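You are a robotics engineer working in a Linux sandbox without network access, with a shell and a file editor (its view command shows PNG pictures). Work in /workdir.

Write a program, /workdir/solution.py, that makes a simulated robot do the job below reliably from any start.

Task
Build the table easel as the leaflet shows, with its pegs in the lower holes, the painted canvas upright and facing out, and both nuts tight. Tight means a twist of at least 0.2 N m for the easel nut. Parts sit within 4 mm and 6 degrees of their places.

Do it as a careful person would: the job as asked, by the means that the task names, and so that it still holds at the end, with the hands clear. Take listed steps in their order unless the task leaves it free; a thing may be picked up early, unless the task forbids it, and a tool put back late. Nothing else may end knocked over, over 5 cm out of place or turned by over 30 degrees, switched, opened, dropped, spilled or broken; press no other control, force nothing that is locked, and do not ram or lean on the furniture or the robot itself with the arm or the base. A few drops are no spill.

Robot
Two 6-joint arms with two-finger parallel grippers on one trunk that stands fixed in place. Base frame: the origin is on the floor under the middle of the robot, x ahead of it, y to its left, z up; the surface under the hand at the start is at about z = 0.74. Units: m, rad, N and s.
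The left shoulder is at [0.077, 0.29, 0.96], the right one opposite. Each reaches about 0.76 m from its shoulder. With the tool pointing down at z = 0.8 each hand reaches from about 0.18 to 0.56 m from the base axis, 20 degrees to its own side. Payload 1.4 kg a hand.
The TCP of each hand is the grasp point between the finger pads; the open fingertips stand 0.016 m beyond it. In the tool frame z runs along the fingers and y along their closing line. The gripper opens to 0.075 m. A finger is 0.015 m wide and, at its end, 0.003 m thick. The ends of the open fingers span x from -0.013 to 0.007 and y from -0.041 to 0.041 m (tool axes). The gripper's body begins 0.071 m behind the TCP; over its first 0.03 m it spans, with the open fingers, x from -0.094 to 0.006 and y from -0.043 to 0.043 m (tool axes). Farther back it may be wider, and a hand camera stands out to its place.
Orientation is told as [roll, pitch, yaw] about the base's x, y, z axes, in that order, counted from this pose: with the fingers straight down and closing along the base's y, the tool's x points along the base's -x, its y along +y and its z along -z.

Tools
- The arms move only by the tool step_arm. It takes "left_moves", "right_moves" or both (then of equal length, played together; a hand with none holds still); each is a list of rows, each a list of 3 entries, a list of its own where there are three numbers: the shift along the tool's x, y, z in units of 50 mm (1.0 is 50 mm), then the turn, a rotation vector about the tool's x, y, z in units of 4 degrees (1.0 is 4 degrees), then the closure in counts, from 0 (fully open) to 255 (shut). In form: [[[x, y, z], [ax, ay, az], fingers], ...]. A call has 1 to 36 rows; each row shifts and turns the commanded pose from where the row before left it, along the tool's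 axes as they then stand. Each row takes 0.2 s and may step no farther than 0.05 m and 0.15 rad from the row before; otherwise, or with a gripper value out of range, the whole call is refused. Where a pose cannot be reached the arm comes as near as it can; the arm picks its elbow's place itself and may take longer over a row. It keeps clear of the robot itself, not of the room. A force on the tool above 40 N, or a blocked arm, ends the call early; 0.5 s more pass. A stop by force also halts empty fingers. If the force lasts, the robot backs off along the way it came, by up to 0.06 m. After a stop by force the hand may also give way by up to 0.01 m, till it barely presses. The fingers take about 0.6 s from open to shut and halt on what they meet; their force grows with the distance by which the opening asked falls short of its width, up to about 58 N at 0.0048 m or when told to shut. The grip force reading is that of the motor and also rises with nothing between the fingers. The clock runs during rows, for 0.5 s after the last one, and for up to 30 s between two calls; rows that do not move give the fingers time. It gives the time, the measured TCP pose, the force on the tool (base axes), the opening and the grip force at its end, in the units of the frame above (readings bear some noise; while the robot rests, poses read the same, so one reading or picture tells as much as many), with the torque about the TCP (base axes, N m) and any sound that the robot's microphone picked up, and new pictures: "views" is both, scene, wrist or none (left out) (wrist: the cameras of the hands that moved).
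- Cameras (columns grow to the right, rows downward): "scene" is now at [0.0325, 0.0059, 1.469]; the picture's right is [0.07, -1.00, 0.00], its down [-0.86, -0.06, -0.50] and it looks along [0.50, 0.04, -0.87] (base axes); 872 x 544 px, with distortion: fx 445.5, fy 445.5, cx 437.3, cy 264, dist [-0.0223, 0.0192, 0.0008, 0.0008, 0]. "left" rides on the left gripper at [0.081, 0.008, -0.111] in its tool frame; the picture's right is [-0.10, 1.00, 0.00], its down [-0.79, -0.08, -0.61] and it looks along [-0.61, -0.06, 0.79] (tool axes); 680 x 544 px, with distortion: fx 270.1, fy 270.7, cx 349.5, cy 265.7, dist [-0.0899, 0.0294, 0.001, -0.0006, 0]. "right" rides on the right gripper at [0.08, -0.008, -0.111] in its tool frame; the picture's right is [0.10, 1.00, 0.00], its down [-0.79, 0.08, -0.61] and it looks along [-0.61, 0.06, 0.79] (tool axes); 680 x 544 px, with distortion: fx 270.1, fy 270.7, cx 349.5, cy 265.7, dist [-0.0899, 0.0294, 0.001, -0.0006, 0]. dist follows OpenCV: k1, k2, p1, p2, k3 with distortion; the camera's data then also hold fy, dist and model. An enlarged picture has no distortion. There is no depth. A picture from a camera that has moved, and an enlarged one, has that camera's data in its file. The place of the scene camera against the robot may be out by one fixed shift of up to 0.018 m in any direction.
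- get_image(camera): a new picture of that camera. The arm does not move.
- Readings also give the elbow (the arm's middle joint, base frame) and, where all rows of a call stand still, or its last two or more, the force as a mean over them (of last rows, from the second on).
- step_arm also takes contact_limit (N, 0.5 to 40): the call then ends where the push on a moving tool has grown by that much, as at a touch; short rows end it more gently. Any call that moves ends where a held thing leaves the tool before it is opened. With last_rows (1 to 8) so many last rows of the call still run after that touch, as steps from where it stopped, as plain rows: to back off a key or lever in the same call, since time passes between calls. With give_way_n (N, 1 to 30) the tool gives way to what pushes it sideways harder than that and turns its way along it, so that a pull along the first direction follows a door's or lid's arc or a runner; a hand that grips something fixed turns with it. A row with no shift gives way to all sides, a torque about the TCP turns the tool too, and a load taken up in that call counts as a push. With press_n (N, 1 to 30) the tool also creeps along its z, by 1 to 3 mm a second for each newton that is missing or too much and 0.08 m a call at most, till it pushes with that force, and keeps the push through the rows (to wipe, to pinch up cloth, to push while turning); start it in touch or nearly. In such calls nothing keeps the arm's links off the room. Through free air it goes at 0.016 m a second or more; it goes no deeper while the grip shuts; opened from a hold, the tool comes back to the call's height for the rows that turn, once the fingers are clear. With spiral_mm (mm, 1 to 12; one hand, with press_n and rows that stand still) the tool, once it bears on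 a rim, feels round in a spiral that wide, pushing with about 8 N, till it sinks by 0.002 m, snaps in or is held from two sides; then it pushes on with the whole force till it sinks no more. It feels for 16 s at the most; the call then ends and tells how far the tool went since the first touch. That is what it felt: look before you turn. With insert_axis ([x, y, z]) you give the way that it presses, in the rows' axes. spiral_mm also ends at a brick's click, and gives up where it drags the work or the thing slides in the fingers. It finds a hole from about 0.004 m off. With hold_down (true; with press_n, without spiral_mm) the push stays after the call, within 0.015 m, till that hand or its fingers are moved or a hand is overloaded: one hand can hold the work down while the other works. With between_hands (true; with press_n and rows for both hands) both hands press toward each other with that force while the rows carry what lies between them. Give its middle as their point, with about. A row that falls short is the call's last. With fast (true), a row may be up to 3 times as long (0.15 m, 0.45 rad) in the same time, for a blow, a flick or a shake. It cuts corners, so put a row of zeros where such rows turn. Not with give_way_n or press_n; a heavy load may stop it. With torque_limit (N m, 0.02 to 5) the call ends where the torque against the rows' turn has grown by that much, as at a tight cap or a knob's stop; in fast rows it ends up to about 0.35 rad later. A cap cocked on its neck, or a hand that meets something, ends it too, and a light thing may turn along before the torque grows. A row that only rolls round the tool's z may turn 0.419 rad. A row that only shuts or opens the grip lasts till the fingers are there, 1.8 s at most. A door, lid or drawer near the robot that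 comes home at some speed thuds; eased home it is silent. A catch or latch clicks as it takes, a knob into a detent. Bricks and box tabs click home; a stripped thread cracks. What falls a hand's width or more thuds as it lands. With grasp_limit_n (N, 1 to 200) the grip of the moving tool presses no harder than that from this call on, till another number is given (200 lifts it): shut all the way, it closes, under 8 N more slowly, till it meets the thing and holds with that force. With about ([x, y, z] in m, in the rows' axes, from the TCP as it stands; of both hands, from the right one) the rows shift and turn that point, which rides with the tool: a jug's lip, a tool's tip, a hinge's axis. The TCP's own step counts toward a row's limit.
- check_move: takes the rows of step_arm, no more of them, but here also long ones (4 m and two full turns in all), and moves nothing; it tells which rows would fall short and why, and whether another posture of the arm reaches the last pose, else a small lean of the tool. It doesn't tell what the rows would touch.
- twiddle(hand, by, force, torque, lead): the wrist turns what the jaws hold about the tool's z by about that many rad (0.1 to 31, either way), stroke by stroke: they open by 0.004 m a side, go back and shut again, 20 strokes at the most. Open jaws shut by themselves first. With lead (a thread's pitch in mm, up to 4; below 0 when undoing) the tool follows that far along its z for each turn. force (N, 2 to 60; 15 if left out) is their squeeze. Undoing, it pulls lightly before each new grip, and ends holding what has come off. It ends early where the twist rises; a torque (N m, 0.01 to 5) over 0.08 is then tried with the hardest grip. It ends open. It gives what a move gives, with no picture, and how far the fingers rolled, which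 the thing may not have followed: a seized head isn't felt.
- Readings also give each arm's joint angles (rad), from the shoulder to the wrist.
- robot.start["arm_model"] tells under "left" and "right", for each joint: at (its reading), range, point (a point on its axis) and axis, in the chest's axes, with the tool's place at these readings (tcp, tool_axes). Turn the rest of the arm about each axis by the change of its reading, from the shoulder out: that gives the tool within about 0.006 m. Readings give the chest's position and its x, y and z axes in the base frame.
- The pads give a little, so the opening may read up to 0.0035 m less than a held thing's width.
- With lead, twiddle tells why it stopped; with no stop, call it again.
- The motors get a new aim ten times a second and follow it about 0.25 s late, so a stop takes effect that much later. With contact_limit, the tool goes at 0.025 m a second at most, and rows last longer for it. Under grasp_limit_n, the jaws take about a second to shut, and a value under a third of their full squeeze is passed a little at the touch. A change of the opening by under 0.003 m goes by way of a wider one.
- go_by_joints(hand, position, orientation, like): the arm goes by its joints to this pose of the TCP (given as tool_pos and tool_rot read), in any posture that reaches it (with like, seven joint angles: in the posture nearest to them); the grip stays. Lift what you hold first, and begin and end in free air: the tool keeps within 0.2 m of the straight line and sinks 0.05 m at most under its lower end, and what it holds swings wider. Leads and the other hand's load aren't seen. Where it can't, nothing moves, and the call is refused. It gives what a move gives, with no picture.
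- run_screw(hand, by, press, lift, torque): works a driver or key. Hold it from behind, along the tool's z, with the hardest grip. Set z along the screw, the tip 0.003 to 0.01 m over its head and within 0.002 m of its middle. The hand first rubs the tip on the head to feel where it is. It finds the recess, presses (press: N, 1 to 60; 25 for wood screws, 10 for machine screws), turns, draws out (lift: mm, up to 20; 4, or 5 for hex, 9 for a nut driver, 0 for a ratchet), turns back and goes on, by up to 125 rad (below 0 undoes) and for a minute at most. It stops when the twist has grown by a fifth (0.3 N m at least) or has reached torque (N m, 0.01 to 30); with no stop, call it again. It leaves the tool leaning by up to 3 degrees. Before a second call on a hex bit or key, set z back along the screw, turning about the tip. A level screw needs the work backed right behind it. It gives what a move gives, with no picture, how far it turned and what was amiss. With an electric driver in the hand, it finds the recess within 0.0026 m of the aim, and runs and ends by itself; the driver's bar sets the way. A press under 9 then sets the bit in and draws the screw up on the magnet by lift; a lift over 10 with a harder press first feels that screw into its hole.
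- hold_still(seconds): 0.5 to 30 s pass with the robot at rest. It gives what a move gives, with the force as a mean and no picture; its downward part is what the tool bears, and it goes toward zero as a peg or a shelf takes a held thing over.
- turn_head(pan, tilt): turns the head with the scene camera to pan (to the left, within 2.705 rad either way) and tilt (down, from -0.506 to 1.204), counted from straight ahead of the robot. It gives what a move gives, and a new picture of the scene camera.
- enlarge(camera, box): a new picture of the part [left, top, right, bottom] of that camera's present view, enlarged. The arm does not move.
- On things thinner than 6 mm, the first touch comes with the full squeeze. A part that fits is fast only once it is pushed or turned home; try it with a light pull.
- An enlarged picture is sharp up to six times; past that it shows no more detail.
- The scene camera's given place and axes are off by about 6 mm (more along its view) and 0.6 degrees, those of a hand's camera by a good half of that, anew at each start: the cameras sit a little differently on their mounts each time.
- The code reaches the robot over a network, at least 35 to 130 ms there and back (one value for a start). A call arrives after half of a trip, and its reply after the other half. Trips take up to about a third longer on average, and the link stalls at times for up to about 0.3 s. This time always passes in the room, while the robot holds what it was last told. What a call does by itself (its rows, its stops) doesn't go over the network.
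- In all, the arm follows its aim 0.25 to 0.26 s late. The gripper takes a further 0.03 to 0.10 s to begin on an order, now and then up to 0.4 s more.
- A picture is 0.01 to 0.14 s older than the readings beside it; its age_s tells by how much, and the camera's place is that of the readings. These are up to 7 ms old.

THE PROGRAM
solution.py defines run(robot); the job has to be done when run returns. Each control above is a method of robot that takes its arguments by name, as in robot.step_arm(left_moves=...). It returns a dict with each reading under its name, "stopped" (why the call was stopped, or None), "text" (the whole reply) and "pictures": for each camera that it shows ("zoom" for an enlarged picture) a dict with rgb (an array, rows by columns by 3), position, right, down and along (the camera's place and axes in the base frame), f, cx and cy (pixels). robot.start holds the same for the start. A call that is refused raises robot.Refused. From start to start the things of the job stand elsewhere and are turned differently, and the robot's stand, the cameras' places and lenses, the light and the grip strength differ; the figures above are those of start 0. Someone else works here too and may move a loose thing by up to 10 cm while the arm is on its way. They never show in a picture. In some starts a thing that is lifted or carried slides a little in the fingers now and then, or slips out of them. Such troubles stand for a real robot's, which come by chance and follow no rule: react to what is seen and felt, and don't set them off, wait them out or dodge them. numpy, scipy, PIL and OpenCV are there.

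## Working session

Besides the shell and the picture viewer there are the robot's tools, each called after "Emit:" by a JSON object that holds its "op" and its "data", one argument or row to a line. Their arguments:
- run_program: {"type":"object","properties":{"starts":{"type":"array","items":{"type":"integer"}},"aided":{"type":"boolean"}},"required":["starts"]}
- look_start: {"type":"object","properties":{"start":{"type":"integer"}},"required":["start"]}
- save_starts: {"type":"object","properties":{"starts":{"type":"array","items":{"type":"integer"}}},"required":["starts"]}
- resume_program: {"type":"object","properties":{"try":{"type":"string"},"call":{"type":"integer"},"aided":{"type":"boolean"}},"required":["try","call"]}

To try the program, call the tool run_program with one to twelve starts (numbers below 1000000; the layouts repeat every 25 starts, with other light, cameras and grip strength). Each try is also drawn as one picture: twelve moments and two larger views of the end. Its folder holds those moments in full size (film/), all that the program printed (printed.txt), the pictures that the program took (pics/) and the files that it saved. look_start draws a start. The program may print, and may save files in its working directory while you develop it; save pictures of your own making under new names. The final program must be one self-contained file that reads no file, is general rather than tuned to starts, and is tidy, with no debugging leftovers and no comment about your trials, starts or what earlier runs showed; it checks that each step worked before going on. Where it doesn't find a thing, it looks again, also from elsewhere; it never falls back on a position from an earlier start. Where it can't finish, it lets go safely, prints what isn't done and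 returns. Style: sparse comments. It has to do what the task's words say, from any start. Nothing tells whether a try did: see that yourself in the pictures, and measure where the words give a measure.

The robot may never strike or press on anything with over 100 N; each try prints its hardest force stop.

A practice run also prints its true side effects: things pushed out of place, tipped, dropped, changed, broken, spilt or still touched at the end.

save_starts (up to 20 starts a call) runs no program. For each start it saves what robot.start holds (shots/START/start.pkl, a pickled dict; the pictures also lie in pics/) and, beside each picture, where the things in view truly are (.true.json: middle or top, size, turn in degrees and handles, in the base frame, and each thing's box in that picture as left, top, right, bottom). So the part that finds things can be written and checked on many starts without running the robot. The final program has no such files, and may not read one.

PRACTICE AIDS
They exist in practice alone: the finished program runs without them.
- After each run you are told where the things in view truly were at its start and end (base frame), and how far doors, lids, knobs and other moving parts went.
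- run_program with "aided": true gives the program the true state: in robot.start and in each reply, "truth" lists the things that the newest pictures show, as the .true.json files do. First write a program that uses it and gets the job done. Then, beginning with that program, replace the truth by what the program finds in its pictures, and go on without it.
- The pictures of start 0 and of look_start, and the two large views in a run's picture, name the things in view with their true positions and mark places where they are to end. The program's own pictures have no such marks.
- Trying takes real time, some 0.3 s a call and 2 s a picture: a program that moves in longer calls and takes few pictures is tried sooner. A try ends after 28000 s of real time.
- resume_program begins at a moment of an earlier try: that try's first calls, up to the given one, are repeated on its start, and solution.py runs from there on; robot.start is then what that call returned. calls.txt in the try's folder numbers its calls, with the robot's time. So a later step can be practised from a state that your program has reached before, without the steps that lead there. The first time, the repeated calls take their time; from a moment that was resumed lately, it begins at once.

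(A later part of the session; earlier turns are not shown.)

```bash
cd /workdir/dev; cat bench.py harness.py; cat dg.sh
```

```text
import collections
from arm import *
from find import *

KIT = ['rail', 'foot', 'foot', 'upright', 'upright', 'peg', 'peg', 'ledge', 'canvas', 'head', 'nut', 'nut']
CANVAS_STAND = mm(0, 118, 6)
TRUNK = (SAME, Shape([(-200, 70, -130, 130, 700, 1600)]))


class Bench:
    """The robot, its cameras and what is known of the things on the table."""

    def __init__(self, robot):
        self.robot, self.belief, self.deadline = robot, Belief(), 3000
        self.things, self.fixtures, self.boards, self.head = [], [TRUNK], [], None
        self.arms = [Arm(self, name, robot.start) for name in ('left', 'right')]
        self.lenses = {name: {k: v for k, v in p.items() if k != 'rgb'} | {'size': np.array(p['rgb'].shape[1::-1])}
                       for name, p in robot.start['pictures'].items()}

    def call(self, control, **arguments):
        try:
            reply = getattr(self.robot, control)(**arguments)
        except self.robot.Refused as refusal:
            raise Refusal(refusal)
        if 'left_tool_pos' in reply:
            for arm in self.arms:
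                arm.take(reply)
        if reply.get('time_s', 0) > self.deadline:
            raise Overtime('it has taken too long')
        return reply

    def other(self, arm):
        return self.arms[arm is self.arms[0]]

    def add(self, kind, T, cov):
        self.things.append(self.belief.add(Frame(T, None, kind), cov))
        return self.things[-1]

    def shoot(self, arm=None, at=None, zoom=1.):
        """A view from an arm's camera or the head's, enlarged around a point if there is one."""
        eye, name = (arm.camera, arm.name) if arm else (self.head, 'scene')
        if at is None:
            return View(self.call('get_image', camera=name)['pictures'][name], eye)
        x = apply(inv(eye.world), at)
        return View(self.enlarged(name, x[:2] / x[2], zoom), eye)

    def enlarged(self, name, slope, zoom):
        lens = self.lenses[name]
        r2, half = min(slope @ slope, 1.5), lens['size'] / zoom / 2
        u = slope * (1 + lens['dist'][0] * r2 + lens['dist'][1] * r2 * r2) * lens['f'] + (lens['cx'], lens['cy'])
        u = np.clip(u, half, lens['size'] - half)
        return self.call('enlarge', camera=name, box=[int(k) for k in np.r_[u - half, u + half]])['pictures']['zoom']

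    def screens(self, but=()):
        return [t.solid for t in self.things if t not in but] + [(SAME, Balls(a.balls())) for a in self.arms]

    @staticmethod
    def blur(view, W, P, rough=False):
        """The error that a look at the points P leaves, however well the edges fit, for their frame W."""
        centre = P.mean(0)
        ray = centre - apply(inv(W), view.eye)
        floor = spread(0.08 + 0.3 * np.linalg.norm(ray), 0.12) + rough * spread(2, 0.4)
        extent = np.cov(P.T) + 1e-6 * np.eye(3)
        floor[3:, 3:] += 0.00011 ** 2 * np.linalg.inv(np.trace(extent) * np.eye(3) - extent)
        floor[:3, :3] += np.outer(ray, ray) * (0.002 + 0.00012 / (0.001 + P.std(0).max())) ** 2
        return adjoint(shift(*centre)) @ floor @ adjoint(shift(*centre)).T

    def sight(self, view, group, least=0.72, rough=False):
        """Fits things that move together to a view and, if they are seen there, learns from it."""
        root = group[0]
        W = root.world
        cov = self.belief.doubt(root, view.frame) + self.blur(view, W, root.shape.P, rough)
        fit = search(view, W, cov, [(inv(W) @ t.world, t.shape) for t in group], self.screens(group))
        fit.good = fit.count >= 14 and fit.quality > least and fit.cost < 22
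        if fit.good:
            self.belief.measure(root, view.frame, inv(view.T) @ fit.W, fit.seen, self.blur(view, W, fit.trace.P, rough))
        self.trace(view, group, fit)
        return fit

    def ground(self, thing):
        """Takes in that a thing rests on what is under it."""
        balls, under = moved(thing.world, SKIN[thing.kind]), [t.solid for t in self.things if t is not thing]
        lifts = np.arange(0.012, -0.012, -0.0005)
        k = next((k for k, dz in enumerate(lifts) if clearance(balls + (0, 0, dz, 0), under) < -0.0007), 0)
        if k:
            M = adjoint(inv(thing.world) @ shift(*thing.middle))
            self.belief.insist(thing, None, shift(z=lifts[k - 1]) @ thing.world, M @ spread((300, 300, 1), 300) @ M.T)

    def trace(self, view, group, fit):
        pass

    def note(self, *words):
        pass

    def showing(self, view, things):
        seen = [view.project(apply(t.world, SKIN[t.kind][:, :3])) for t in things]
        return [t for t, (u, z) in zip(things, seen) if (view.inside(u) & (z > 0.02)).mean() > 0.2]

    def survey_view(self):
        zoom = 1300 / self.lenses['scene']['f']
        return View(stitch([self.enlarged('scene', np.array([u, v]), zoom) for v in (-0.17, 0.2) for u in (-0.6, 0, 0.6)]), self.head)

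    def survey(self):
        """Finds the boards, what lies ready on them, the table's edge and the leaflet."""
        picture = self.call('turn_head', pan=0, tilt=0.95)['pictures']['scene']
        self.head = self.belief.add(Frame(camera_pose(picture)), spread(9, 0.5))
        view = self.survey_view()
        chart = Chart(view, TABLE + 0.006, self.screens(), [])
        X = chart.place(np.indices(Chart.SIZE).transpose(1, 2, 0))
        on_table = np.cumsum(cv2.blur(chart.bare.astype(np.float32), (301, 3)) > 0.3, 0) > 0
        for kind, side in (('upright board', 1), ('canvas board', -1)):
            vote = (chart.board + 0.6 * chart.wood) * on_table
            spots = chart.oblongs(vote, SHAPES[kind].high[0] * 2, 0.3, np.radians(np.arange(-105, -74, 2.5)), 1, X[..., 1] * side > 0.05)
            board = self.add(kind, spots[0][1], spread((9, 9, 0.1), (0.02, 0.02, 2.5)))
            if not self.sight(view, [board], 0.55, True).good:
                raise Trouble('the %s is not to be seen' % kind)
            self.boards.append(board)
        lying = LYING @ pose(rz(np.pi)) @ mm(z=-116.5)
        ready = [('upright', 0, mm(0, y, 20) @ lying, spread((1.5, 0.3, 3), (0.2, 1, 0.5))) for y in (-125, -75)]
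        ready += [('peg', 1, mm(x, -108.5, 12.5), spread((1, 2, 0.4), (1, 1, 2))) for x in (30, 85)]
        ready += [('canvas', 1, CANVAS_STAND, spread((2, 1, 0.3), (1.5, 0.3, 0.7)))]
        for kind, k, T, cov in ready:
            thing = self.add(kind, SAME, 0)
            self.belief.put(thing, self.boards[k], T, cov)
            self.belief.attach(thing, None)
        self.discover(view, on_table)
        for thing in self.things[2:7]:
            self.sight(view, [thing])
        chart = Chart(view, TABLE, self.screens(), [b.solid for b in self.boards])
        rows = cv2.blur((chart.bare & (chart.light > -0.3)).astype(np.float32), (1, 9))[:, 230:530] > 0.5
        self.edge = chart.place((np.percentile(rows.argmax(0), 35), 0))[0]
        clear = (chart.bare | ~chart.shown | (chart.red > 0.03) & (chart.red < 0.22) | (chart.yellow > 0.1) & (chart.red > 0))
        tape = (chart.red < -0.3) & (chart.yellow < -0.4) & (X[..., 1] < 0)
        self.clear = cv2.medianBlur(((clear | tape) & (X[..., 0] > self.edge)).astype(np.uint8), 15) > 0
        self.table = chart
        paper = chart.shown & (chart.yellow < -0.15) & (np.abs(chart.red + 0.1) < 0.12) & (chart.light > -0.1) & (X[..., 0] > 0.6)
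        paper = X[cv2.erode((paper & (np.abs(X[..., 1]) < 0.35)).astype(np.uint8), np.ones((9, 9))) > 0] * 1000
        if len(paper):
            x = np.percentile(paper[:, 0], 0.1) - 12
            self.fixtures.append((SAME, Shape([(x, x + 200, paper[:, 1].min() - 15, paper[:, 1].max() + 15, 740, 1030)])))
        self.table.view, self.on_table = None, on_table

    def missing(self):
        return list((collections.Counter(KIT) - collections.Counter(t.kind for t in self.things)).elements())

    def forget(self, thing):
        if any(arm.held is thing for arm in self.arms):
            self.belief.loosen(thing, spread(3, 2))
        elif thing.kind == 'canvas':
            self.belief.attach(thing, None)
            self.belief.loosen(thing, spread((8, 4, 1), (2, 1, 3)))
        elif thing in self.things:
            self.things.remove(thing)

    def discover(self, view, wanted=None):
        """Looks for the missing parts anywhere in a view."""
        chart = Chart(view, TABLE + 0.016, self.screens(self.boards), [b.solid for b in self.boards])
        found = []
        for kind, fit in find_parts(chart, self.missing(), self.screens(self.boards), [t.solid for t in self.things[2:]], wanted):
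            M, ray = adjoint(shift(*SHAPES[kind].centre)), unit(fit.W[:3, 3] - view.eye) @ fit.W[:3, :3]
            cov = spread(2, (5, 2, 2) if kind in BARS else 8)
            cov[:3, :3] += np.outer(ray, ray) * 0.004 ** 2
            found.append(self.add(kind, fit.W, M @ cov @ M.T))
            self.sight(view, found[-1:])
        for thing in found:
            self.ground(thing)
        self.note('found', [(t.kind, t.middle) for t in found], 'missing', self.missing())
import resource,pickle,glob,os,time,traceback,json
from job import *
import util
np.set_printoptions(precision=4,suppress=True,linewidth=190)
T0=time.time();LIMIT=[3900]
def fmt(w):
    if isinstance(w,np.ndarray) and w.shape==(6,): return '[%.1f %.1f %.1f|%.1f %.1f %.1f]'%(*(w[:3]*1e3),*np.degrees(w[3:]))
    if isinstance(w,(float,np.floating)): return '%.4g'%w
    return str(w)
class Dev(Job):
    def __init__(s,robot):
        s.n=0;s.t=0;s.pic=0;s.last=None;s.tr=[];super().__init__(robot)
    def note(s,*w,f='log.txt'):
        open(f,'a').write('%d %.0fs '%(s.n,s.t)+' '.join(map(fmt,w))+'\n')
        if f=='log.txt':s.note(*w,f='all.txt')
    def report(s,t):pass
    def call(s,control,**k):
        if time.time()-T0>LIMIT[0]:s.note('REAL TIME UP');raise KeyboardInterrupt
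        r=super().call(control,**k);s.n+=1;s.t=r.get('time_s',s.t)
        if r.get('stopped'):s.note('STOPPED',control,r['stopped'])
        if 'left_tool_pos' in r:
            s.reply={k:v for k,v in r.items() if k!='pictures'}
            extra=[l for l in r['text'].split('\n') if any(w in l.lower() for w in('sound','click','thud','crack','heard'))]
            if extra:s.note('SOUND',extra)
            open('replies.txt','a').write(f'--- {s.n} {control}\n'+r['text']+'\n')
        return r
    def trace(s,view,group,fit):
        if s.last is not view:s.pic+=1;s.tr=[];s.last=view
        s.tr.append(fit.trace);r=group[0]
        if fit.count:s.note('  pic',s.pic,'+'.join(t.kind for t in group[:2])+('..' if len(group)>2 else ''),'OK' if fit.good else 'BAD','n%d q%.2f c%.1f'%(fit.count,fit.quality,fit.cost),offset(fit.prior,fit.W),f='all.txt')
        os.makedirs('ov',exist_ok=True);im=util.overlay(view,s.tr)
        cv2.imwrite('ov/%03d.jpg'%s.pic,im[:,:,::-1],[1,85])
    def __getstate__(s):
        return {k:v for k,v in s.__dict__.items() if k not in('robot','last','tr')}|dict(last=None,tr=[])
    def mark(s,name):
        s.note('MARK',name,time.strftime('%H:%M:%S'),'cpu %.0f rss %d'%(time.process_time(),resource.getrusage(0).ru_maxrss/1024));c=s.__class__;s.__class__=Dev;pickle.dump(s,open('ck_%d.pkl'%s.n,'wb'));s.__class__=c
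        open('/workdir/runs/marks.txt','a').write(json.dumps([os.getcwd(),s.n,s.t,name,s.arms[0].read.tolist(),s.arms[1].read.tolist()])+'\n')
        if name==s.stop:raise KeyboardInterrupt
def refresh(j):
    for o,n in zip(j.slots,easel_slots()):
        o.__class__=n.__class__;o.__dict__.update({k:v for k,v in n.__dict__.items() if k not in('part','on')})
    for a in j.arms:a.angles=getattr(a,'angles',None) or j.reply[a.name+'_joint angles']
    for t in j.things:t.shape=SHAPES[t.kind]
    j.failures=collections.Counter();j.tried=None;j.moves=collections.Counter();j.deadline=3000
def start(robot,cls=Dev,stop=None):
    if robot.start.get('time_s',1)==0: j=cls(robot)
    else:
        q=np.r_[read_joints(robot.start,'left'),read_joints(robot.start,'right')];st=os.getcwd().split('_start')[-1].split('_')[0]
        M=[m for m in map(json.loads,open('/workdir/runs/marks.txt')) if m[0].split('_start')[-1].split('_')[0]==st and os.path.exists(f'{m[0]}/ck_{m[1]}.pkl')]
        d,n=min(M[::-1],key=lambda m:np.abs(np.r_[m[4],m[5]]-q).max()+1e-4*abs(m[2]-robot.start.get('time_s',m[2])))[:2]
        j=pickle.load(open(f'{d}/ck_{n}.pkl','rb'));j.__class__=cls;j.robot=robot;refresh(j);j.note('RESUMED',d,n)
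    j.stop=stop;t0=time.time()
    try:j.build();j.note('ASTRAY',j.astray())
    except KeyboardInterrupt:pass
    except Exception:
        j.note(traceback.format_exc());print(traceback.format_exc()[-200:]);j.stop=None;j.mark('failed')
        try:j.give_up();j.note('GAVE UP')
        except KeyboardInterrupt:pass
    print('end',j.n,'%.0f s sim, %.0f s real'%(j.t,time.time()-t0))
    return j
#!/bin/bash
# usage: dg.sh run starts...
r=$1;shift
for s in "$@"; do echo "== $s"; grep "TROUBLE\|STOPPED\|MARK done\|MARK seated\| drag \| aside \|ASTRAY\|GAVE\|meeting\|REAL\|dropped\| lost " /workdir/runs/${r}_start$s/log.txt | sed 's/ [0-9:]* cpu.*//;s/MARK done /+/;s/MARK //;s/TROUBLE /!/;s/ aside \([a-z]*\) \(.\).*/ as-\1-\2/;s/ drag \([a-z]*\) \(.\).*/ DRAG-\1-\2/;s/STOPPED step_arm stopped in row [0-9]* (\([a-z]*\) hand): \(.\{25\}\).*/STOP \2/;s/meeting \(.\).*/meeting/;s/the //g' | awk '{k=$0;sub(/^[0-9]+ [0-9]+s /,"",k); if(k==p){c++}else{if(c)printf "*%d",c+1;c=0;if(k~/^[!+]/)printf "; %s:%s %s",$1,$2,k;else printf "; %s",k};p=k}END{if(c)printf "*%d",c+1;print ""}'; done
```

```bash
cd /workdir/dev; cat belief.py find.py
```

```text
from parts import *


class Frame:
    """An uncertain pose within a parent frame; a part, if it has a kind."""

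    def __init__(self, T, parent=None, kind=None):
        self.T, self.parent, self.kind = T.copy(), parent, kind
        self.shape = SHAPES.get(kind)

    @property
    def world(self):
        return self.T if self.parent is None else self.parent.world @ self.T

    @property
    def middle(self):
        return apply(self.world, self.shape.centre)

    @property
    def solid(self):
        return self.world, self.shape

    def lineage(self):
        return [self] + ([] if self.parent is None else self.parent.lineage())

    def twists(self):
        return adjoint(self.world)

    def bump(self, d):
        self.T = self.T @ nudge(d)


class Belief:
    """One Kalman filter over the errors of all frames: cameras, arms and parts."""

    def __init__(self):
        self.slots, self.P = {}, np.zeros((0, 0))

    def add(self, frame, cov):
        n = len(self.P)
        self.slots[frame] = slice(n, n + 6)
        self.P = np.pad(self.P, (0, 6))
        self.P[n:, n:] = cov
        return frame

    def rates(self, frame, base):
        """How each error moves frame against base, along and about frame's own axes."""
        A = np.zeros((6, len(self.P)))
        for sign, end in ((1, frame), (-1, base)):
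            for f in end.lineage() if end else ():
                A[:, self.slots[f]] += sign * f.twists()
        return adjoint(inv(frame.world)) @ A

    def doubt(self, frame, base):
        A = self.rates(frame, base)
        return A @ self.P @ A.T

    def loosen(self, frame, cov, at=None):
        """Adds doubt, given in the frame's own axes or in those of the pose at."""
        M = np.eye(6) if at is None else adjoint(inv(frame.world) @ at)
        s = self.slots[frame]
        self.P[s, s] += M @ cov @ M.T

    def fade(self, frame, keep, cov):
        """Forgets the share 1 - keep of each of a frame's errors, in favour of cov."""
        s = self.slots[frame]
        self.P[s] *= keep[:, None]
        self.P[:, s] *= keep
        self.P[s, s] += cov * np.sqrt(np.outer(1 - keep ** 2, 1 - keep ** 2))

    def snapshot(self):
        """Gives a function that takes back all that is learnt from now on."""
        P, states = self.P.copy(), [(f, dict(vars(f))) for f in self.slots]

        def undo():
            self.P = P.copy()
            for frame, state in states:
                vars(frame).update(state)
        return undo

    def put(self, frame, parent, T, cov):
        frame.parent, frame.T = parent, T.copy()
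        self.fade(frame, np.zeros(6), cov)

    def turn(self, frame, T):
        """Gives a symmetric part other axes."""
        s, M = self.slots[frame], adjoint(inv(T))
        self.P[s] = M @ self.P[s]
        self.P[:, s] = self.P[:, s] @ M.T
        frame.T = frame.T @ T

    def attach(self, frame, parent):
        F = np.eye(len(self.P))
        F[self.slots[frame]] = self.rates(frame, parent)
        self.P = F @ self.P @ F.T
        frame.T, frame.parent = frame.world if parent is None else inv(parent.world) @ frame.world, parent

    def measure(self, frame, base, T, seen, floor):
        """Takes in that frame is best thought at T within base, after a look worth the information seen."""
        done = np.zeros(len(self.P))
        for _ in range(3):
            A = self.rates(frame, base)
            S = A @ self.P @ A.T + floor
            miss = offset(frame.world, T if base is None else base.world @ T) + A @ done
            step = self.P @ A.T @ np.linalg.solve(S, miss) - done
            for f, s in self.slots.items():
                f.bump(step[s])
            done += step
        B = A @ self.P
        self.P = self.P - B.T @ np.linalg.solve(np.eye(6) + seen @ S, seen) @ B
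        self.P = (self.P + self.P.T) / 2

    def insist(self, frame, base, T, cov):
        """Takes in that frame lies at T within base, give or take cov."""
        W, S = frame.world, self.doubt(frame, base) + spread(0.01, 0.01)
        W = W @ nudge(S @ np.linalg.solve(S + cov, offset(W, T if base is None else base.world @ T)))
        self.measure(frame, base, W if base is None else inv(base.world) @ W, np.linalg.inv(cov), spread(0.01, 0.01))
from vision import *
from parts import *

SAME = np.eye(4)
LYING = pose(rz(np.pi / 2) @ rx(np.pi / 2))
BARS = {
    'rail': [mm()],
    'foot': [pose(rz(a)) @ mm(0, -23.5) for a in (-np.pi / 2, np.pi / 2)],
    'ledge': [pose(rz(a)) @ mm(0, 9.4, 3) for a in (0, np.pi)],
    'head': [pose(rz(a)) @ mm(0, 8, 6) @ pose(rx(-0.12)) for a in (0, np.pi)],
    'upright': [pose(rz(a)) @ LYING @ mm(0, 12, -106) for a in (0, np.pi)],
}


def ramp(x, low, high):
    return np.clip((x - low) / (high - low), 0, 1)


class Chart:
    """A view laid flat on a level, in colours relative to the bare table's. Rows run along x, columns along y."""
    CELL, LOW, SIZE = 0.002, np.array([0.12, -0.76]), (420, 760)

    def __init__(self, view, level, screens, boards):
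        self.view, self.level = view, level
        grid = np.stack(np.meshgrid(*map(np.arange, self.SIZE), indexing='ij'), -1)
        X = self.place(grid)
        u, z = view.project(X)
        light = np.log(cv2.remap(cv2.GaussianBlur(view.light, (0, 0), 1), u.astype(np.float32), None, cv2.INTER_LINEAR,
                                 borderMode=cv2.BORDER_REPLICATE))
        coarse = X[1::3, 1::3]
        hidden = np.zeros(coarse.shape[:2], np.uint8)
        for T, shape in screens:
            for rows, part in zip(hidden.reshape(14, -1), apply(inv(T), coarse).reshape(14, -1, 3)):
                rows |= shape.hides(part, apply(inv(T), view.eye), shape.halo + 0.002)
        self.shown = view.inside(u, 2) & (z > 0.02) & (cv2.resize(hidden, self.SIZE[::-1], interpolation=cv2.INTER_NEAREST) == 0)
        tones = np.dstack([light[..., 1], light[..., 0] - light[..., 1], light[..., 1] - light[..., 2]])
        bare = self.shown & (X[..., 0] > 0.36) & (X[..., 0] < 0.8) & (np.abs(X[..., 1]) < 0.55) & (tones[..., 2] > 0.1)
        for T, shape in boards:
            bare &= (np.abs(apply(inv(T), X)[..., :2]) > shape.high[:2] + 0.01).any(-1)
        sample = tones[bare] if bare.sum() > 50 else tones.reshape(-1, 3)
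        table = np.median(sample[sample[:, 0] >= np.median(sample[:, 0])], 0)
        table = np.median(sample[np.abs(sample[:, 1] - table[1]) < 0.04], 0)
        self.light, self.red, self.yellow = (tones - table).transpose(2, 0, 1)
        self.bare = self.shown & (np.abs(self.red) < 0.055) & (np.abs(self.yellow) < 0.11) & (self.light > -0.45)
        warm = ramp(self.red, 0.03, 0.07) * ramp(self.red, 0.4, 0.3) * ramp(self.yellow, -0.2, -0.1)
        pale = ramp(self.light + 1.6 * self.yellow, -0.38, -0.18)
        self.wood, self.board = warm * pale, warm * (1 - pale)

    def place(self, cells):
        xy = self.LOW + np.asarray(cells) * self.CELL
        return np.concatenate([xy, np.full(xy.shape[:-1] + (1,), self.level)], -1)

    def cells(self, X):
        at = np.clip(np.round((X[..., :2] - self.LOW) / self.CELL).astype(int), 0, np.array(self.SIZE) - 1)
        return at[..., 0], at[..., 1]

    def oblongs(self, vote, length, width, yaws, keep, wanted=None):
        """Poses on the table, x along the length, of the oblongs that gather most votes beyond their surroundings'."""
        vote = cv2.resize((vote * self.shown).astype(np.float32), None, fx=0.5, fy=0.5, interpolation=cv2.INTER_AREA)
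        n = int(math.hypot(length, width) / self.CELL / 4) + 5
        d = np.stack(np.meshgrid(*[np.arange(-n, n + 1) * 2 * self.CELL] * 2, indexing='ij'), -1)
        scores = []
        for yaw in yaws:
            beyond = (np.abs(d @ rz(yaw)[:2, :2]) - (length / 2, width / 2)).max(-1)
            core, rim = ramp(beyond, 0.002, -0.002), (beyond > 0.008) & (beyond < 0.02)
            scores.append(cv2.filter2D(vote, -1, (core / core.sum() - 0.4 * rim / rim.sum()).astype(np.float32),
                                       borderType=cv2.BORDER_CONSTANT))
        scores = np.array(scores)
        best = scores.max(0) if wanted is None else scores.max(0) * wanted[::2, ::2]
        return [(best[i, j], pose(rz(yaws[scores[:, i, j].argmax()]), self.place((2 * i + 0.5, 2 * j + 0.5)) * (1, 1, 0) + TABLE * EZ))
                for i, j in peaks(best, 9, keep)]

    def share(self, layer, T, shape):
        """The mean of a layer over the shown part of a solid's middle."""
        P = apply(T, shape.centre + (shape.P[::5] - shape.centre) * 0.8)
        at = self.cells(self.view.on_level(self.view.project(P)[0], self.level))
        return (layer[at] * self.shown[at]).sum() / max(1, self.shown[at].sum())


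def find_bars(chart, kinds, others, wanted):
    """Fits of the wooden bars that the chart shows, as (kind, fit), best first."""
    found = []
    for score, T in chart.oblongs(chart.wood, 0.18, 0.032, np.arange(0, np.pi, np.pi / 45), 4 + 2 * len(kinds), wanted):
        if score < 0.22:
            break
        hidden = 1 - chart.shown[chart.cells(apply(T, np.outer(np.linspace(-0.11, 0.11, 23), EX)))].mean()
        cov = spread((9 + 50 * hidden, 6, 5), (7, 3, 3))
        for kind in dict.fromkeys(kinds):
            for lie in BARS[kind]:
                M = adjoint(inv(lie))
                fit = search(chart.view, T @ lie, M @ cov @ M.T, [(SAME, SHAPES[kind])], others, 2)
                if fit.quality > 0.7 and fit.count > 50 and chart.share(chart.bare, fit.W, SHAPES[kind]) < 0.15:
                    found.append((kind, fit))
    return sorted(found, key=lambda c: -c[1].count ** 0.5 * (c[1].quality - 0.62) + 0.02 * c[1].cost)


def find_brass(chart, kinds, others, wanted):
    """Fits of the nuts and pegs that the chart shows, as (kind, fit), best first."""
    brass = cv2.GaussianBlur((ramp(chart.yellow, 0.22, 0.36) * (chart.red > -0.12) * chart.shown).astype(np.float32), (0, 0), 4.5)
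    found = []
    for cell in peaks(brass * wanted, 13, 8):
        if brass[tuple(cell)] < 0.15:
            break
        at = chart.view.on_level(chart.view.project(chart.place(cell))[0], TABLE + 0.011)
        lies = {'nut': [SAME] + [pose(rz(a) @ rx(0.55)) for a in np.arange(0, 6, 1.05)],
                'peg': [pose(rz(a)) for a in np.arange(0, 6.2, 0.52)]}
        for kind in dict.fromkeys(kinds):
            shape = SHAPES[kind]
            for lie in lies[kind]:
                fit = search(chart.view, shift(*at) @ lie @ shift(*-shape.centre), spread(3.5, (9, 9, 1) if kind == 'nut' else (4, 1, 10)),
                             [(SAME, shape)], others, 2)
                if fit.quality > 0.75 and fit.count > 20 and chart.share(chart.bare, fit.W, shape) < 0.25:
                    found.append((kind, fit))
    return sorted(found, key=lambda c: -c[1].count ** 0.5 * (c[1].quality - 0.62) + 0.02 * c[1].cost)


def overlap(a, b):
    """The share of solid a that lies within solid b's outline, seen from above."""
    P = apply(inv(b[0]) @ a[0], a[1].centre + (a[1].P[::4] - a[1].centre) * 0.8)
    return b[1].hides(P - inv(b[0])[:3, 2] * 0.05, P.mean(0) + inv(b[0])[:3, 2] * 5, 0.002).mean()


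def find_parts(chart, kinds, others, known, wanted=None):
    """One fit for as many of the kinds as the chart shows apart from the known solids."""
    wanted = np.ones(Chart.SIZE) if wanted is None else wanted
    left, chosen = list(kinds), []
    for finder, group in ((find_bars, BARS), (find_brass, ('nut', 'peg'))):
        group = [k for k in kinds if k in group]
        for kind, fit in finder(chart, group, others, wanted) if group else ():
            solid = fit.W, SHAPES[kind]
            if kind in left and all(min(overlap(solid, s), overlap(s, solid)) < 0.25 for s in known):
                left.remove(kind)
                known = known + [solid]
                chosen.append((kind, fit))
    return chosen
```

```bash
cd /workdir/runs; for s in 16 22; do echo "=== $s"; awk '/MARK done upright/{c++} c>=2' 037_start$s/log.txt | cut -c1-150 | head -75; done
```

```text
=== 16
176 290s MARK done upright 08:52:19 cpu 38 rss 226
176 290s fetch peg right 0.8638 6 [ 0.     -0.0259  0.0114] [ 0.      0.6691 -0.7431]
186 317s take peg [-0.3 0.8 0.4|-0.2 0.2 -0.0]
188 319s width 0.0156 0.013
190 321s feel 0.5 [-1.0 0.3 0.1|-0.2 2.1 0.0]
190 321s MARK holds peg 08:52:56 cpu 40 rss 226
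193 329s feel 0.5 [-0.4 -0.1 -0.1|0.2 -0.2 -0.1]
194 329s steady left 0.6231 [-0.0067  0.0724  0.0321] [ 0.3536 -0.6124 -0.7071]
204 348s presses [-0.9 -1.3 -1.3|0.3 0.4 -0.1] [-2.1  2.5 10.5] 0.0043
204 348s MARK over peg 08:53:35 cpu 41 rss 226
207 349s seen [1.0 0.0 16.2|-0.2 0.8 0.6] 2 0
212 354s settle [0.2 2.2 15.1|-0.2 0.3 -0.0]
213 355s peck [1.4 -3.0 12.8|-0.9 -0.8 -0.0]
214 359s shove 7.5 2.5 0.7 [1.7 -2.7 12.8|-0.9 -0.9 -0.1] [-1.6 -2.3  0.9]
215 359s seen [1.0 -3.0 14.1|-0.8 -2.1 -0.1] 2 0
220 364s settle [-0.4 -0.5 15.5|0.0 0.1 -0.1]
221 365s peck [3.1 -0.8 14.0|-0.6 -1.0 0.2]
222 369s shove 7.5 2.5 0.7 [4.0 -1.0 14.0|-0.9 -1.1 0.1] [-1.1 -3.8  1.5]
223 369s seen [3.8 -1.0 12.5|-1.0 0.1 0.6] 2 0
228 374s settle [-1.9 -1.6 15.6|-0.1 0.2 -0.3]
229 376s peck [2.5 -1.2 12.7|-0.6 -0.8 -0.2]
230 379s shove 7.5 2.5 0.7 [3.3 -1.8 12.7|-0.7 -1.0 0.2] [-1.5 -3.1  0.6]
231 379s seen [2.7 -1.8 13.9|-0.6 -2.3 0.1] 2 0
233 380s seen [-0.3 -1.2 15.0|-0.7 -0.2 -0.0] 2 0
238 383s seen [1.0 1.7 14.2|-0.3 0.6 0.2] 2 0
242 386s seen [-0.8 -1.1 16.2|0.0 -0.2 -0.1] 2 0
245 387s seen [0.3 0.5 15.2|0.2 -0.0 0.2] 2 0
249 391s settle [0.7 1.0 15.7|0.0 0.0 0.2]
250 393s peck [3.0 -0.3 12.6|-0.5 -0.8 0.3]
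251 396s shove 7.5 2.5 0.7 [2.5 -0.2 12.6|-0.6 -0.7 0.2] [-3.1 -2.6  0.8]
252 396s seen [2.8 -0.4 13.4|-0.4 -1.1 0.2] 2 0
257 401s settle [-2.2 -1.7 15.3|-0.0 0.1 -0.1]
258 403s peck [1.2 -1.4 13.5|-0.8 -0.8 -0.1]
259 406s shove 7.5 2.5 0.7 [2.0 -0.6 13.7|-0.9 -0.7 -0.1] [-2.3 -3.7  1. ]
260 406s seen [1.2 -0.6 12.2|-0.8 0.8 0.3] 2 0
265 411s settle [1.4 0.4 16.1|0.1 -0.1 0.3]
266 413s peck [2.2 -0.8 12.3|-0.3 -0.6 -0.1]
267 416s shove 7.5 2.5 0.7 [1.8 -0.7 12.3|-0.5 -0.7 0.0] [-1.3 -2.8 -0.3]
268 416s seen [2.1 -0.7 13.3|-0.5 -1.9 -0.2] 2 0
271 418s seen [-0.1 -0.1 15.2|-0.5 -0.5 -0.3] 2 0
271 418s settle [-0.1 -0.1 15.2|-0.5 -0.5 -0.3]
272 419s peck [1.5 0.1 12.8|-0.1 -0.8 -0.2]
273 423s shove 7.5 2.5 0.7 [2.1 0.3 12.8|-0.3 -0.7 0.0] [-2.9 -2.6  0.6]
274 423s seen [1.9 0.2 12.2|-0.1 0.6 0.6] 2 0
277 426s settle [-0.2 0.1 16.5|-0.0 0.0 0.0]
278 428s peck [1.2 -0.1 12.2|-0.5 -0.5 0.1]
279 431s shove 7.5 2.5 0.7 [1.8 -0.0 11.8|-0.4 -0.5 0.1] [-2.8 -4.1  0.9]
280 431s seen [1.7 -0.1 10.8|-0.3 0.4 0.3] 2 0
284 435s settle [0.7 -0.1 15.8|0.1 0.0 -0.1]
285 437s peck [2.3 -1.0 11.4|-0.4 -0.6 -0.1]
286 440s shove 7.5 2.5 0.7 [1.8 -0.5 11.6|-0.6 -0.6 0.0] [-0.9 -2.5  1.3]
287 440s seen [1.1 -0.6 12.9|-0.9 -2.7 -0.2] 2 0
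290 441s seen [-0.2 2.3 14.6|0.3 0.8 0.2] 2 0
293 444s seen [0.8 -0.3 17.0|-0.1 -0.6 0.0] 2 0
297 448s settle [-1.4 -0.1 15.1|0.1 0.1 -0.0]
298 449s peck [1.0 -0.4 12.5|-0.5 -1.0 -0.2]
299 453s shove 7.5 2.5 0.7 [1.6 -0.8 12.3|-0.6 -0.8 -0.1] [-2.1 -3.4  0.2]
300 453s seen [1.7 -0.8 11.1|-0.6 0.6 0.2] 2 0
305 458s settle [0.3 1.4 15.6|-0.1 0.0 -0.0]
306 459s peck [1.7 1.2 11.6|-0.3 -0.7 -0.0]
307 463s shove 7.5 2.5 0.7 [2.3 0.8 11.6|-0.5 -0.7 0.2] [-2.3 -3.1  1. ]
308 463s seen [2.0 1.5 8.5|-0.8 0.6 0.2] 2 0
309 464s shove -1 0.5 0 [3.5 0.3 7.8|-0.9 -1.2 -0.3] [-1.4 -2.8  1.6]
310 464s seen [3.9 0.4 6.7|-0.7 -0.1 -0.2] 2 0
311 468s shove -1 2 1 [5.3 -0.6 6.9|-0.9 -1.5 0.2] [-1.7 -3.2  1.5]
312 468s seen [5.0 -0.6 5.7|-0.7 -0.4 0.3] 2 0
313 472s shove -1 3 2 [5.1 0.7 5.4|-0.4 -1.0 0.5] [-1.2 -2.7  0.1]
314 472s seen [5.3 0.9 3.8|-0.6 -0.3 0.5] 2 0
315 476s shove -1 4 2 [5.3 1.7 3.8|-0.0 -0.9 0.8] [-1.4 -4.6  0.9]
316 476s seen [5.3 1.8 2.7|-0.6 -0.3 0.5] 2 0
317 477s shove 0 0 0 [1.0 -0.1 3.4|-0.3 -0.6 0.0] [ 2.9 -0.9 -0.7]
323 481s TROUBLE the peg has not stayed in its place
323 481s MARK trouble 08:58:13 cpu 47 rss 226
330 496s relocate True [ 0.4321 -0.0209  0.74  ] 0.1726
330 496s MARK recovered 08:58:28 cpu 47 rss 226
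=== 22
249 401s MARK done upright 08:54:55 cpu 49 rss 226
249 401s fetch peg right 0.8844 6 [ 0.     -0.0259  0.0114] [ 0.      0.6691 -0.7431]
263 434s take peg [0.4 -0.4 -0.1|-0.1 0.2 0.1]
265 437s width 0.0156 0.013
267 439s feel 0.5 [-1.4 0.0 -1.1|-0.1 -0.5 -0.1]
267 439s MARK holds peg 08:55:35 cpu 51 rss 226
270 447s feel 0.5 [-0.1 -0.0 -0.0|-0.0 0.1 -0.1]
271 447s steady left 0.62 [-0.0067  0.0724  0.0321] [ 0.3536 -0.6124 -0.7071]
279 464s presses [-3.0 -0.8 -0.7|0.1 -0.5 0.0] [-1.6  0.4  9.9] 0.0044
279 464s MARK over peg 08:56:19 cpu 52 rss 226
281 466s seen [1.3 -0.7 18.1|-0.0 0.5 -0.0] 2 0
286 470s seen [-0.6 -0.9 16.9|0.1 0.7 -0.2] 2 0
290 474s settle [0.0 -0.1 16.2|-0.0 -0.0 0.1]
291 476s peck [3.3 1.3 12.9|-0.4 -1.0 0.1]
292 479s shove 7.5 2.5 0.7 [4.0 0.4 11.8|-0.2 -0.7 0.6] [-1.7 -2.2  0. ]
293 479s seen [4.8 0.4 10.5|-0.4 0.0 0.6] 2 0
298 485s settle [-0.4 -0.3 15.9|0.0 0.1 -0.1]
299 486s peck [1.8 -0.0 11.6|-0.2 -0.7 -0.0]
300 490s shove 7.5 2.5 0.7 [2.0 0.4 11.7|-0.3 -0.8 0.3] [-1.3 -3.   0.6]
301 490s seen [1.6 1.4 7.2|-0.7 0.9 0.4] 2 0
302 492s shove -1 0.5 0 [3.9 1.2 6.7|-0.9 -1.0 0.1] [-0.6 -2.6  1.3]
303 492s seen [4.3 1.6 4.9|-1.0 0.2 0.3] 2 0
304 496s shove -1 2 1 [4.5 0.9 5.2|-0.6 -1.1 0.6] [-1.4 -2.7 -0.1]
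305 496s seen [4.0 1.4 3.1|-0.8 0.4 1.1] 2 0
306 500s shove -1 3 2 [4.7 2.5 2.7|0.2 -0.9 0.7] [-1.8 -3.5  1.5]
307 500s seen [4.4 2.8 1.5|0.1 0.3 1.0] 2 0
308 501s shove 0 0 0 [0.7 -1.8 2.8|-0.6 -0.6 -0.0] [ 1.1 -0.4  0.6]
315 506s TROUBLE the peg has not stayed in its place
315 506s MARK trouble 08:57:47 cpu 55 rss 226
322 521s relocate True [ 0.42   -0.0131  0.74  ] 0.1774
322 521s MARK recovered 08:58:05 cpu 55 rss 226
331 533s found [('peg', array([ 0.5005, -0.1287,  0.7503]))] missing []
331 533s fetch peg right 1.214 3 [ 0.     -0.0242  0.0101] [ 0.      0.766  -0.6428]
338 551s take peg [-0.3 -0.6 0.3|0.2 -0.1 0.1]
340 553s width 0.0156 0.013
342 555s feel 0.5 [0.4 0.1 1.0|-0.1 -0.6 -0.0]
342 555s MARK holds peg 08:58:51 cpu 58 rss 279
346 565s feel 0.5 [-0.3 0.0 0.4|-0.0 0.0 -0.1]
347 565s steady left 0.6202 [-0.0067  0.0724  0.0321] [ 0.3536 -0.6124 -0.7071]
355 582s presses [-1.8 -1.2 -1.8|0.2 -0.1 -0.2] [-1.5  0.8  9.5] 0.0044
355 582s MARK over peg 08:59:30 cpu 60 rss 279
358 584s seen [-0.2 0.6 18.0|0.1 -0.5 0.6] 2 0
363 589s settle [-0.8 -1.6 16.3|-0.2 -0.1 -0.2]
364 591s peck [1.0 -0.5 11.8|-0.3 -0.5 -0.5]
365 594s shove 7.5 2.5 0.7 [-2.0 2.3 0.9|0.9 1.0 0.1] [-2.6 -0.8 -0.1]
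366 594s seen [-0.6 2.5 -0.2|0.6 1.0 -1.7] 2 0
367 596s shove -1 0.5 0 [0.6 -0.2 -1.4|-0.0 0.0 0.1] [ 2.  -1.2 -0.8]
368 596s seen [-0.0 -0.3 -0.3|0.6 0.1 1.5] 2 0
369 597s shove 0 0 0 [-0.3 -0.3 0.5|-0.0 -0.1 0.0] [-1.8 -1.4 -0.4]
374 602s placed [0.4 -0.2 -0.8|-0.5 0.4 -0.2]
377 606s MARK done peg 09:00:15 cpu 61 rss 279
377 606s aside peg right 2.455 0 [ 0.49   -0.3149  0.7525] 0
386 628s take peg [0.2 -0.5 -0.2|0.0 0.2 0.1]
388 631s width 0.0118 0.013
390 633s feel 0.5 [-0.1 0.1 -0.1|-0.1 0.1 -0.0]
393 641s feel 0.5 [-0.0 0.0 0.1|-0.0 -0.0 -0.1]
396 644s down [-0.2 1.0 -0.4|0.2 -0.2 -0.0]
400 648s MARK aside 09:01:12 cpu 67 rss 279
400 648s fetch peg right 0.3803 11 [ 0.     -0.0112  0.0148] [ 0.      0.2588 -0.9659]
406 657s take peg [0.2 -0.8 1.2|0.3 0.1 0.2]
408 659s width 0.012 0.013
410 660s feel 0.5 [-0.4 0.2 -0.2|-0.1 -0.0 -0.0]
410 660s MARK holds peg 09:01:30 cpu 68 rss 279
414 675s feel 0.5 [-0.1 -0.0 0.2|0.0 -0.0 -0.1]
415 675s steady left 0.613 [0.     0.0742 0.0321] [-0.     -0.7071 -0.7071]
423 693s presses [-2.0 -0.9 -1.1|0.3 -0.3 0.1] [-0.2  0.  10.3] 0.0044
423 693s MARK over peg 09:02:20 cpu 71 rss 279
426 694s seen [-1.2 -1.9 16.8|-0.0 0.0 -0.2] 2 0
431 698s seen [0.7 0.4 15.0|0.3 0.0 0.1] 2 0
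435 702s settle [0.1 0.7 16.3|-0.0 0.1 0.2]
436 704s peck [1.2 -4.7 14.0|-1.2 -1.2 -0.1]
437 708s shove 7.5 2.5 0.7 [0.7 -2.6 13.4|-1.1 -0.9 -0.2] [ 1.1 -1.3 -0.2]
439 708s seen [0.1 -3.1 13.9|-0.9 1.8 -0.6] 2 0
443 712s settle [0.1 -0.1 15.5|0.1 0.1 -0.0]
444 714s peck [-0.0 -1.6 9.4|-0.1 -0.2 -0.1]
```

```bash
cd /workdir/runs; awk '$1>=186 && $1<=191' 037_start16/all.txt | cut -c1-140; awk '$1>=300 && $1<=323' 037_start16/all.txt | cut -c1-140; grep -h "width.* 0.013$" 03[67]_start*/log.txt | awk '{print $4}' | sort -n | tr '\n' ' '
```

```text
186 317s take peg [-0.3 0.8 0.4|-0.2 0.2 -0.0]
188 319s width 0.0156 0.013
190 321s   pic 50 peg OK n35 q0.79 c3.7 [-0.4 2.0 -0.8|-2.3 0.2 0.0]
190 321s feel 0.5 [-1.0 0.3 0.1|-0.2 2.1 0.0]
190 321s MARK holds peg 08:52:56 cpu 40 rss 226
300 453s   pic 77 peg OK n21 q0.98 c0.4 [-0.1 -0.4 0.1|-0.0 -0.0 0.2]
300 453s   pic 77 upright OK n93 q0.98 c3.9 [-0.2 -2.2 0.3|0.0 0.1 -1.7]
300 453s seen [1.7 -0.8 11.1|-0.6 0.6 0.2] 2 0
305 458s settle [0.3 1.4 15.6|-0.1 0.0 -0.0]
306 459s peck [1.7 1.2 11.6|-0.3 -0.7 -0.0]
307 463s shove 7.5 2.5 0.7 [2.3 0.8 11.6|-0.5 -0.7 0.2] [-2.3 -3.1  1. ]
308 463s   pic 78 peg OK n21 q0.82 c0.1 [0.1 0.1 -0.1|-0.1 -0.0 -0.0]
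308 463s   pic 78 upright OK n88 q0.96 c3.4 [0.2 -3.2 -0.5|0.4 0.0 -1.6]
308 463s seen [2.0 1.5 8.5|-0.8 0.6 0.2] 2 0
309 464s shove -1 0.5 0 [3.5 0.3 7.8|-0.9 -1.2 -0.3] [-1.4 -2.8  1.6]
310 464s   pic 79 peg OK n21 q0.91 c0.2 [-0.1 -0.6 0.1|-0.1 -0.0 -0.0]
310 464s   pic 79 upright OK n93 q0.91 c1.2 [-0.5 -1.7 -0.0|-0.2 0.1 -1.3]
310 464s seen [3.9 0.4 6.7|-0.7 -0.1 -0.2] 2 0
311 468s shove -1 2 1 [5.3 -0.6 6.9|-0.9 -1.5 0.2] [-1.7 -3.2  1.5]
312 468s   pic 80 peg OK n21 q0.85 c0.0 [-0.0 -0.3 0.1|-0.1 -0.0 0.0]
312 468s   pic 80 upright OK n98 q0.89 c3.4 [0.1 -2.3 0.3|-0.2 0.1 -1.3]
312 468s seen [5.0 -0.6 5.7|-0.7 -0.4 0.3] 2 0
313 472s shove -1 3 2 [5.1 0.7 5.4|-0.4 -1.0 0.5] [-1.2 -2.7  0.1]
314 472s   pic 81 peg OK n21 q0.88 c0.2 [-0.0 -0.1 0.1|0.1 -0.0 0.1]
314 472s   pic 81 upright OK n96 q0.85 c0.8 [-0.1 -1.5 -0.2|0.2 -0.1 -0.8]
314 472s seen [5.3 0.9 3.8|-0.6 -0.3 0.5] 2 0
315 476s shove -1 4 2 [5.3 1.7 3.8|-0.0 -0.9 0.8] [-1.4 -4.6  0.9]
316 476s   pic 82 peg OK n21 q0.86 c0.3 [0.0 -0.5 0.1|-0.2 0.0 -0.1]
316 476s   pic 82 upright OK n101 q0.86 c0.6 [0.4 -0.5 -0.1|0.6 -0.3 -0.7]
316 476s seen [5.3 1.8 2.7|-0.6 -0.3 0.5] 2 0
317 477s shove 0 0 0 [1.0 -0.1 3.4|-0.3 -0.6 0.0] [ 2.9 -0.9 -0.7]
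321 481s   pic 83 upright board OK n105 q0.88 c1.1 [0.6 2.1 0.2|-0.1 0.1 -0.1]
321 481s   pic 83 upright OK n59 q0.78 c4.2 [0.8 -1.5 -0.1|0.2 -0.5 -1.7]
321 481s   pic 83 upright OK n79 q0.98 c1.7 [0.6 1.4 0.1|-0.6 -1.0 3.6]
321 481s   pic 83 ledge OK n143 q0.85 c2.4 [0.5 0.7 -0.3|-0.1 0.0 -0.1]
321 481s   pic 83 rail BAD n65 q0.84 c24.9 [-2.0 3.8 0.5|-0.1 0.0 2.2]
321 481s   pic 83 foot OK n144 q0.90 c14.3 [-0.1 1.0 -0.9|0.2 0.1 2.4]
321 481s   pic 83 foot BAD n120 q0.58 c1.9 [0.2 0.1 0.4|-0.0 -0.1 0.3]
321 481s   pic 83 head OK n27 q0.95 c0.3 [-0.0 0.1 0.3|-0.1 0.0 0.0]
321 481s   pic 83 peg BAD n31 q0.46 c0.7 [0.2 1.1 0.5|0.4 -0.1 -0.2]
322 481s   pic 84 peg BAD n81 q0.36 c10.6 [9.9 -2.4 -2.3|1.3 -0.1 -0.7]
322 481s   pic 84 upright BAD n189 q0.67 c55.3 [0.3 0.1 0.3|-0.5 0.1 6.7]
323 481s   pic 85 peg BAD n25 q0.45 c7.2 [-1.7 6.0 -1.3|1.7 0.1 -5.2]
323 481s   pic 85 upright BAD n155 q0.17 c1.9 [0.1 -1.2 -0.2|-1.1 -0.0 0.1]
323 481s TROUBLE the peg has not stayed in its place
323 481s MARK trouble 08:58:13 cpu 47 rss 226
0.0115 0.0115 0.0117 0.0117 0.0117 0.0117 0.0118 0.0118 0.0118 0.0118 0.0118 0.0119 0.0119 0.0119 0.0119 0.0119 0.0119 0.0119 0.0119 0.0119 0.0119 0.0119 0.0119 0.012 0.012 0.012 0.012 0.012 0.012 0.012 0.012 0.0135 0.0136 0.0154 0.0154 0.0155 0.0155 0.0156 0.0156 0.0156 0.0156 0.0156 0.0156 0.0156 0.0156 0.0157 0.0157 0.0157 0.0158 0.0158 0.0158 
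```

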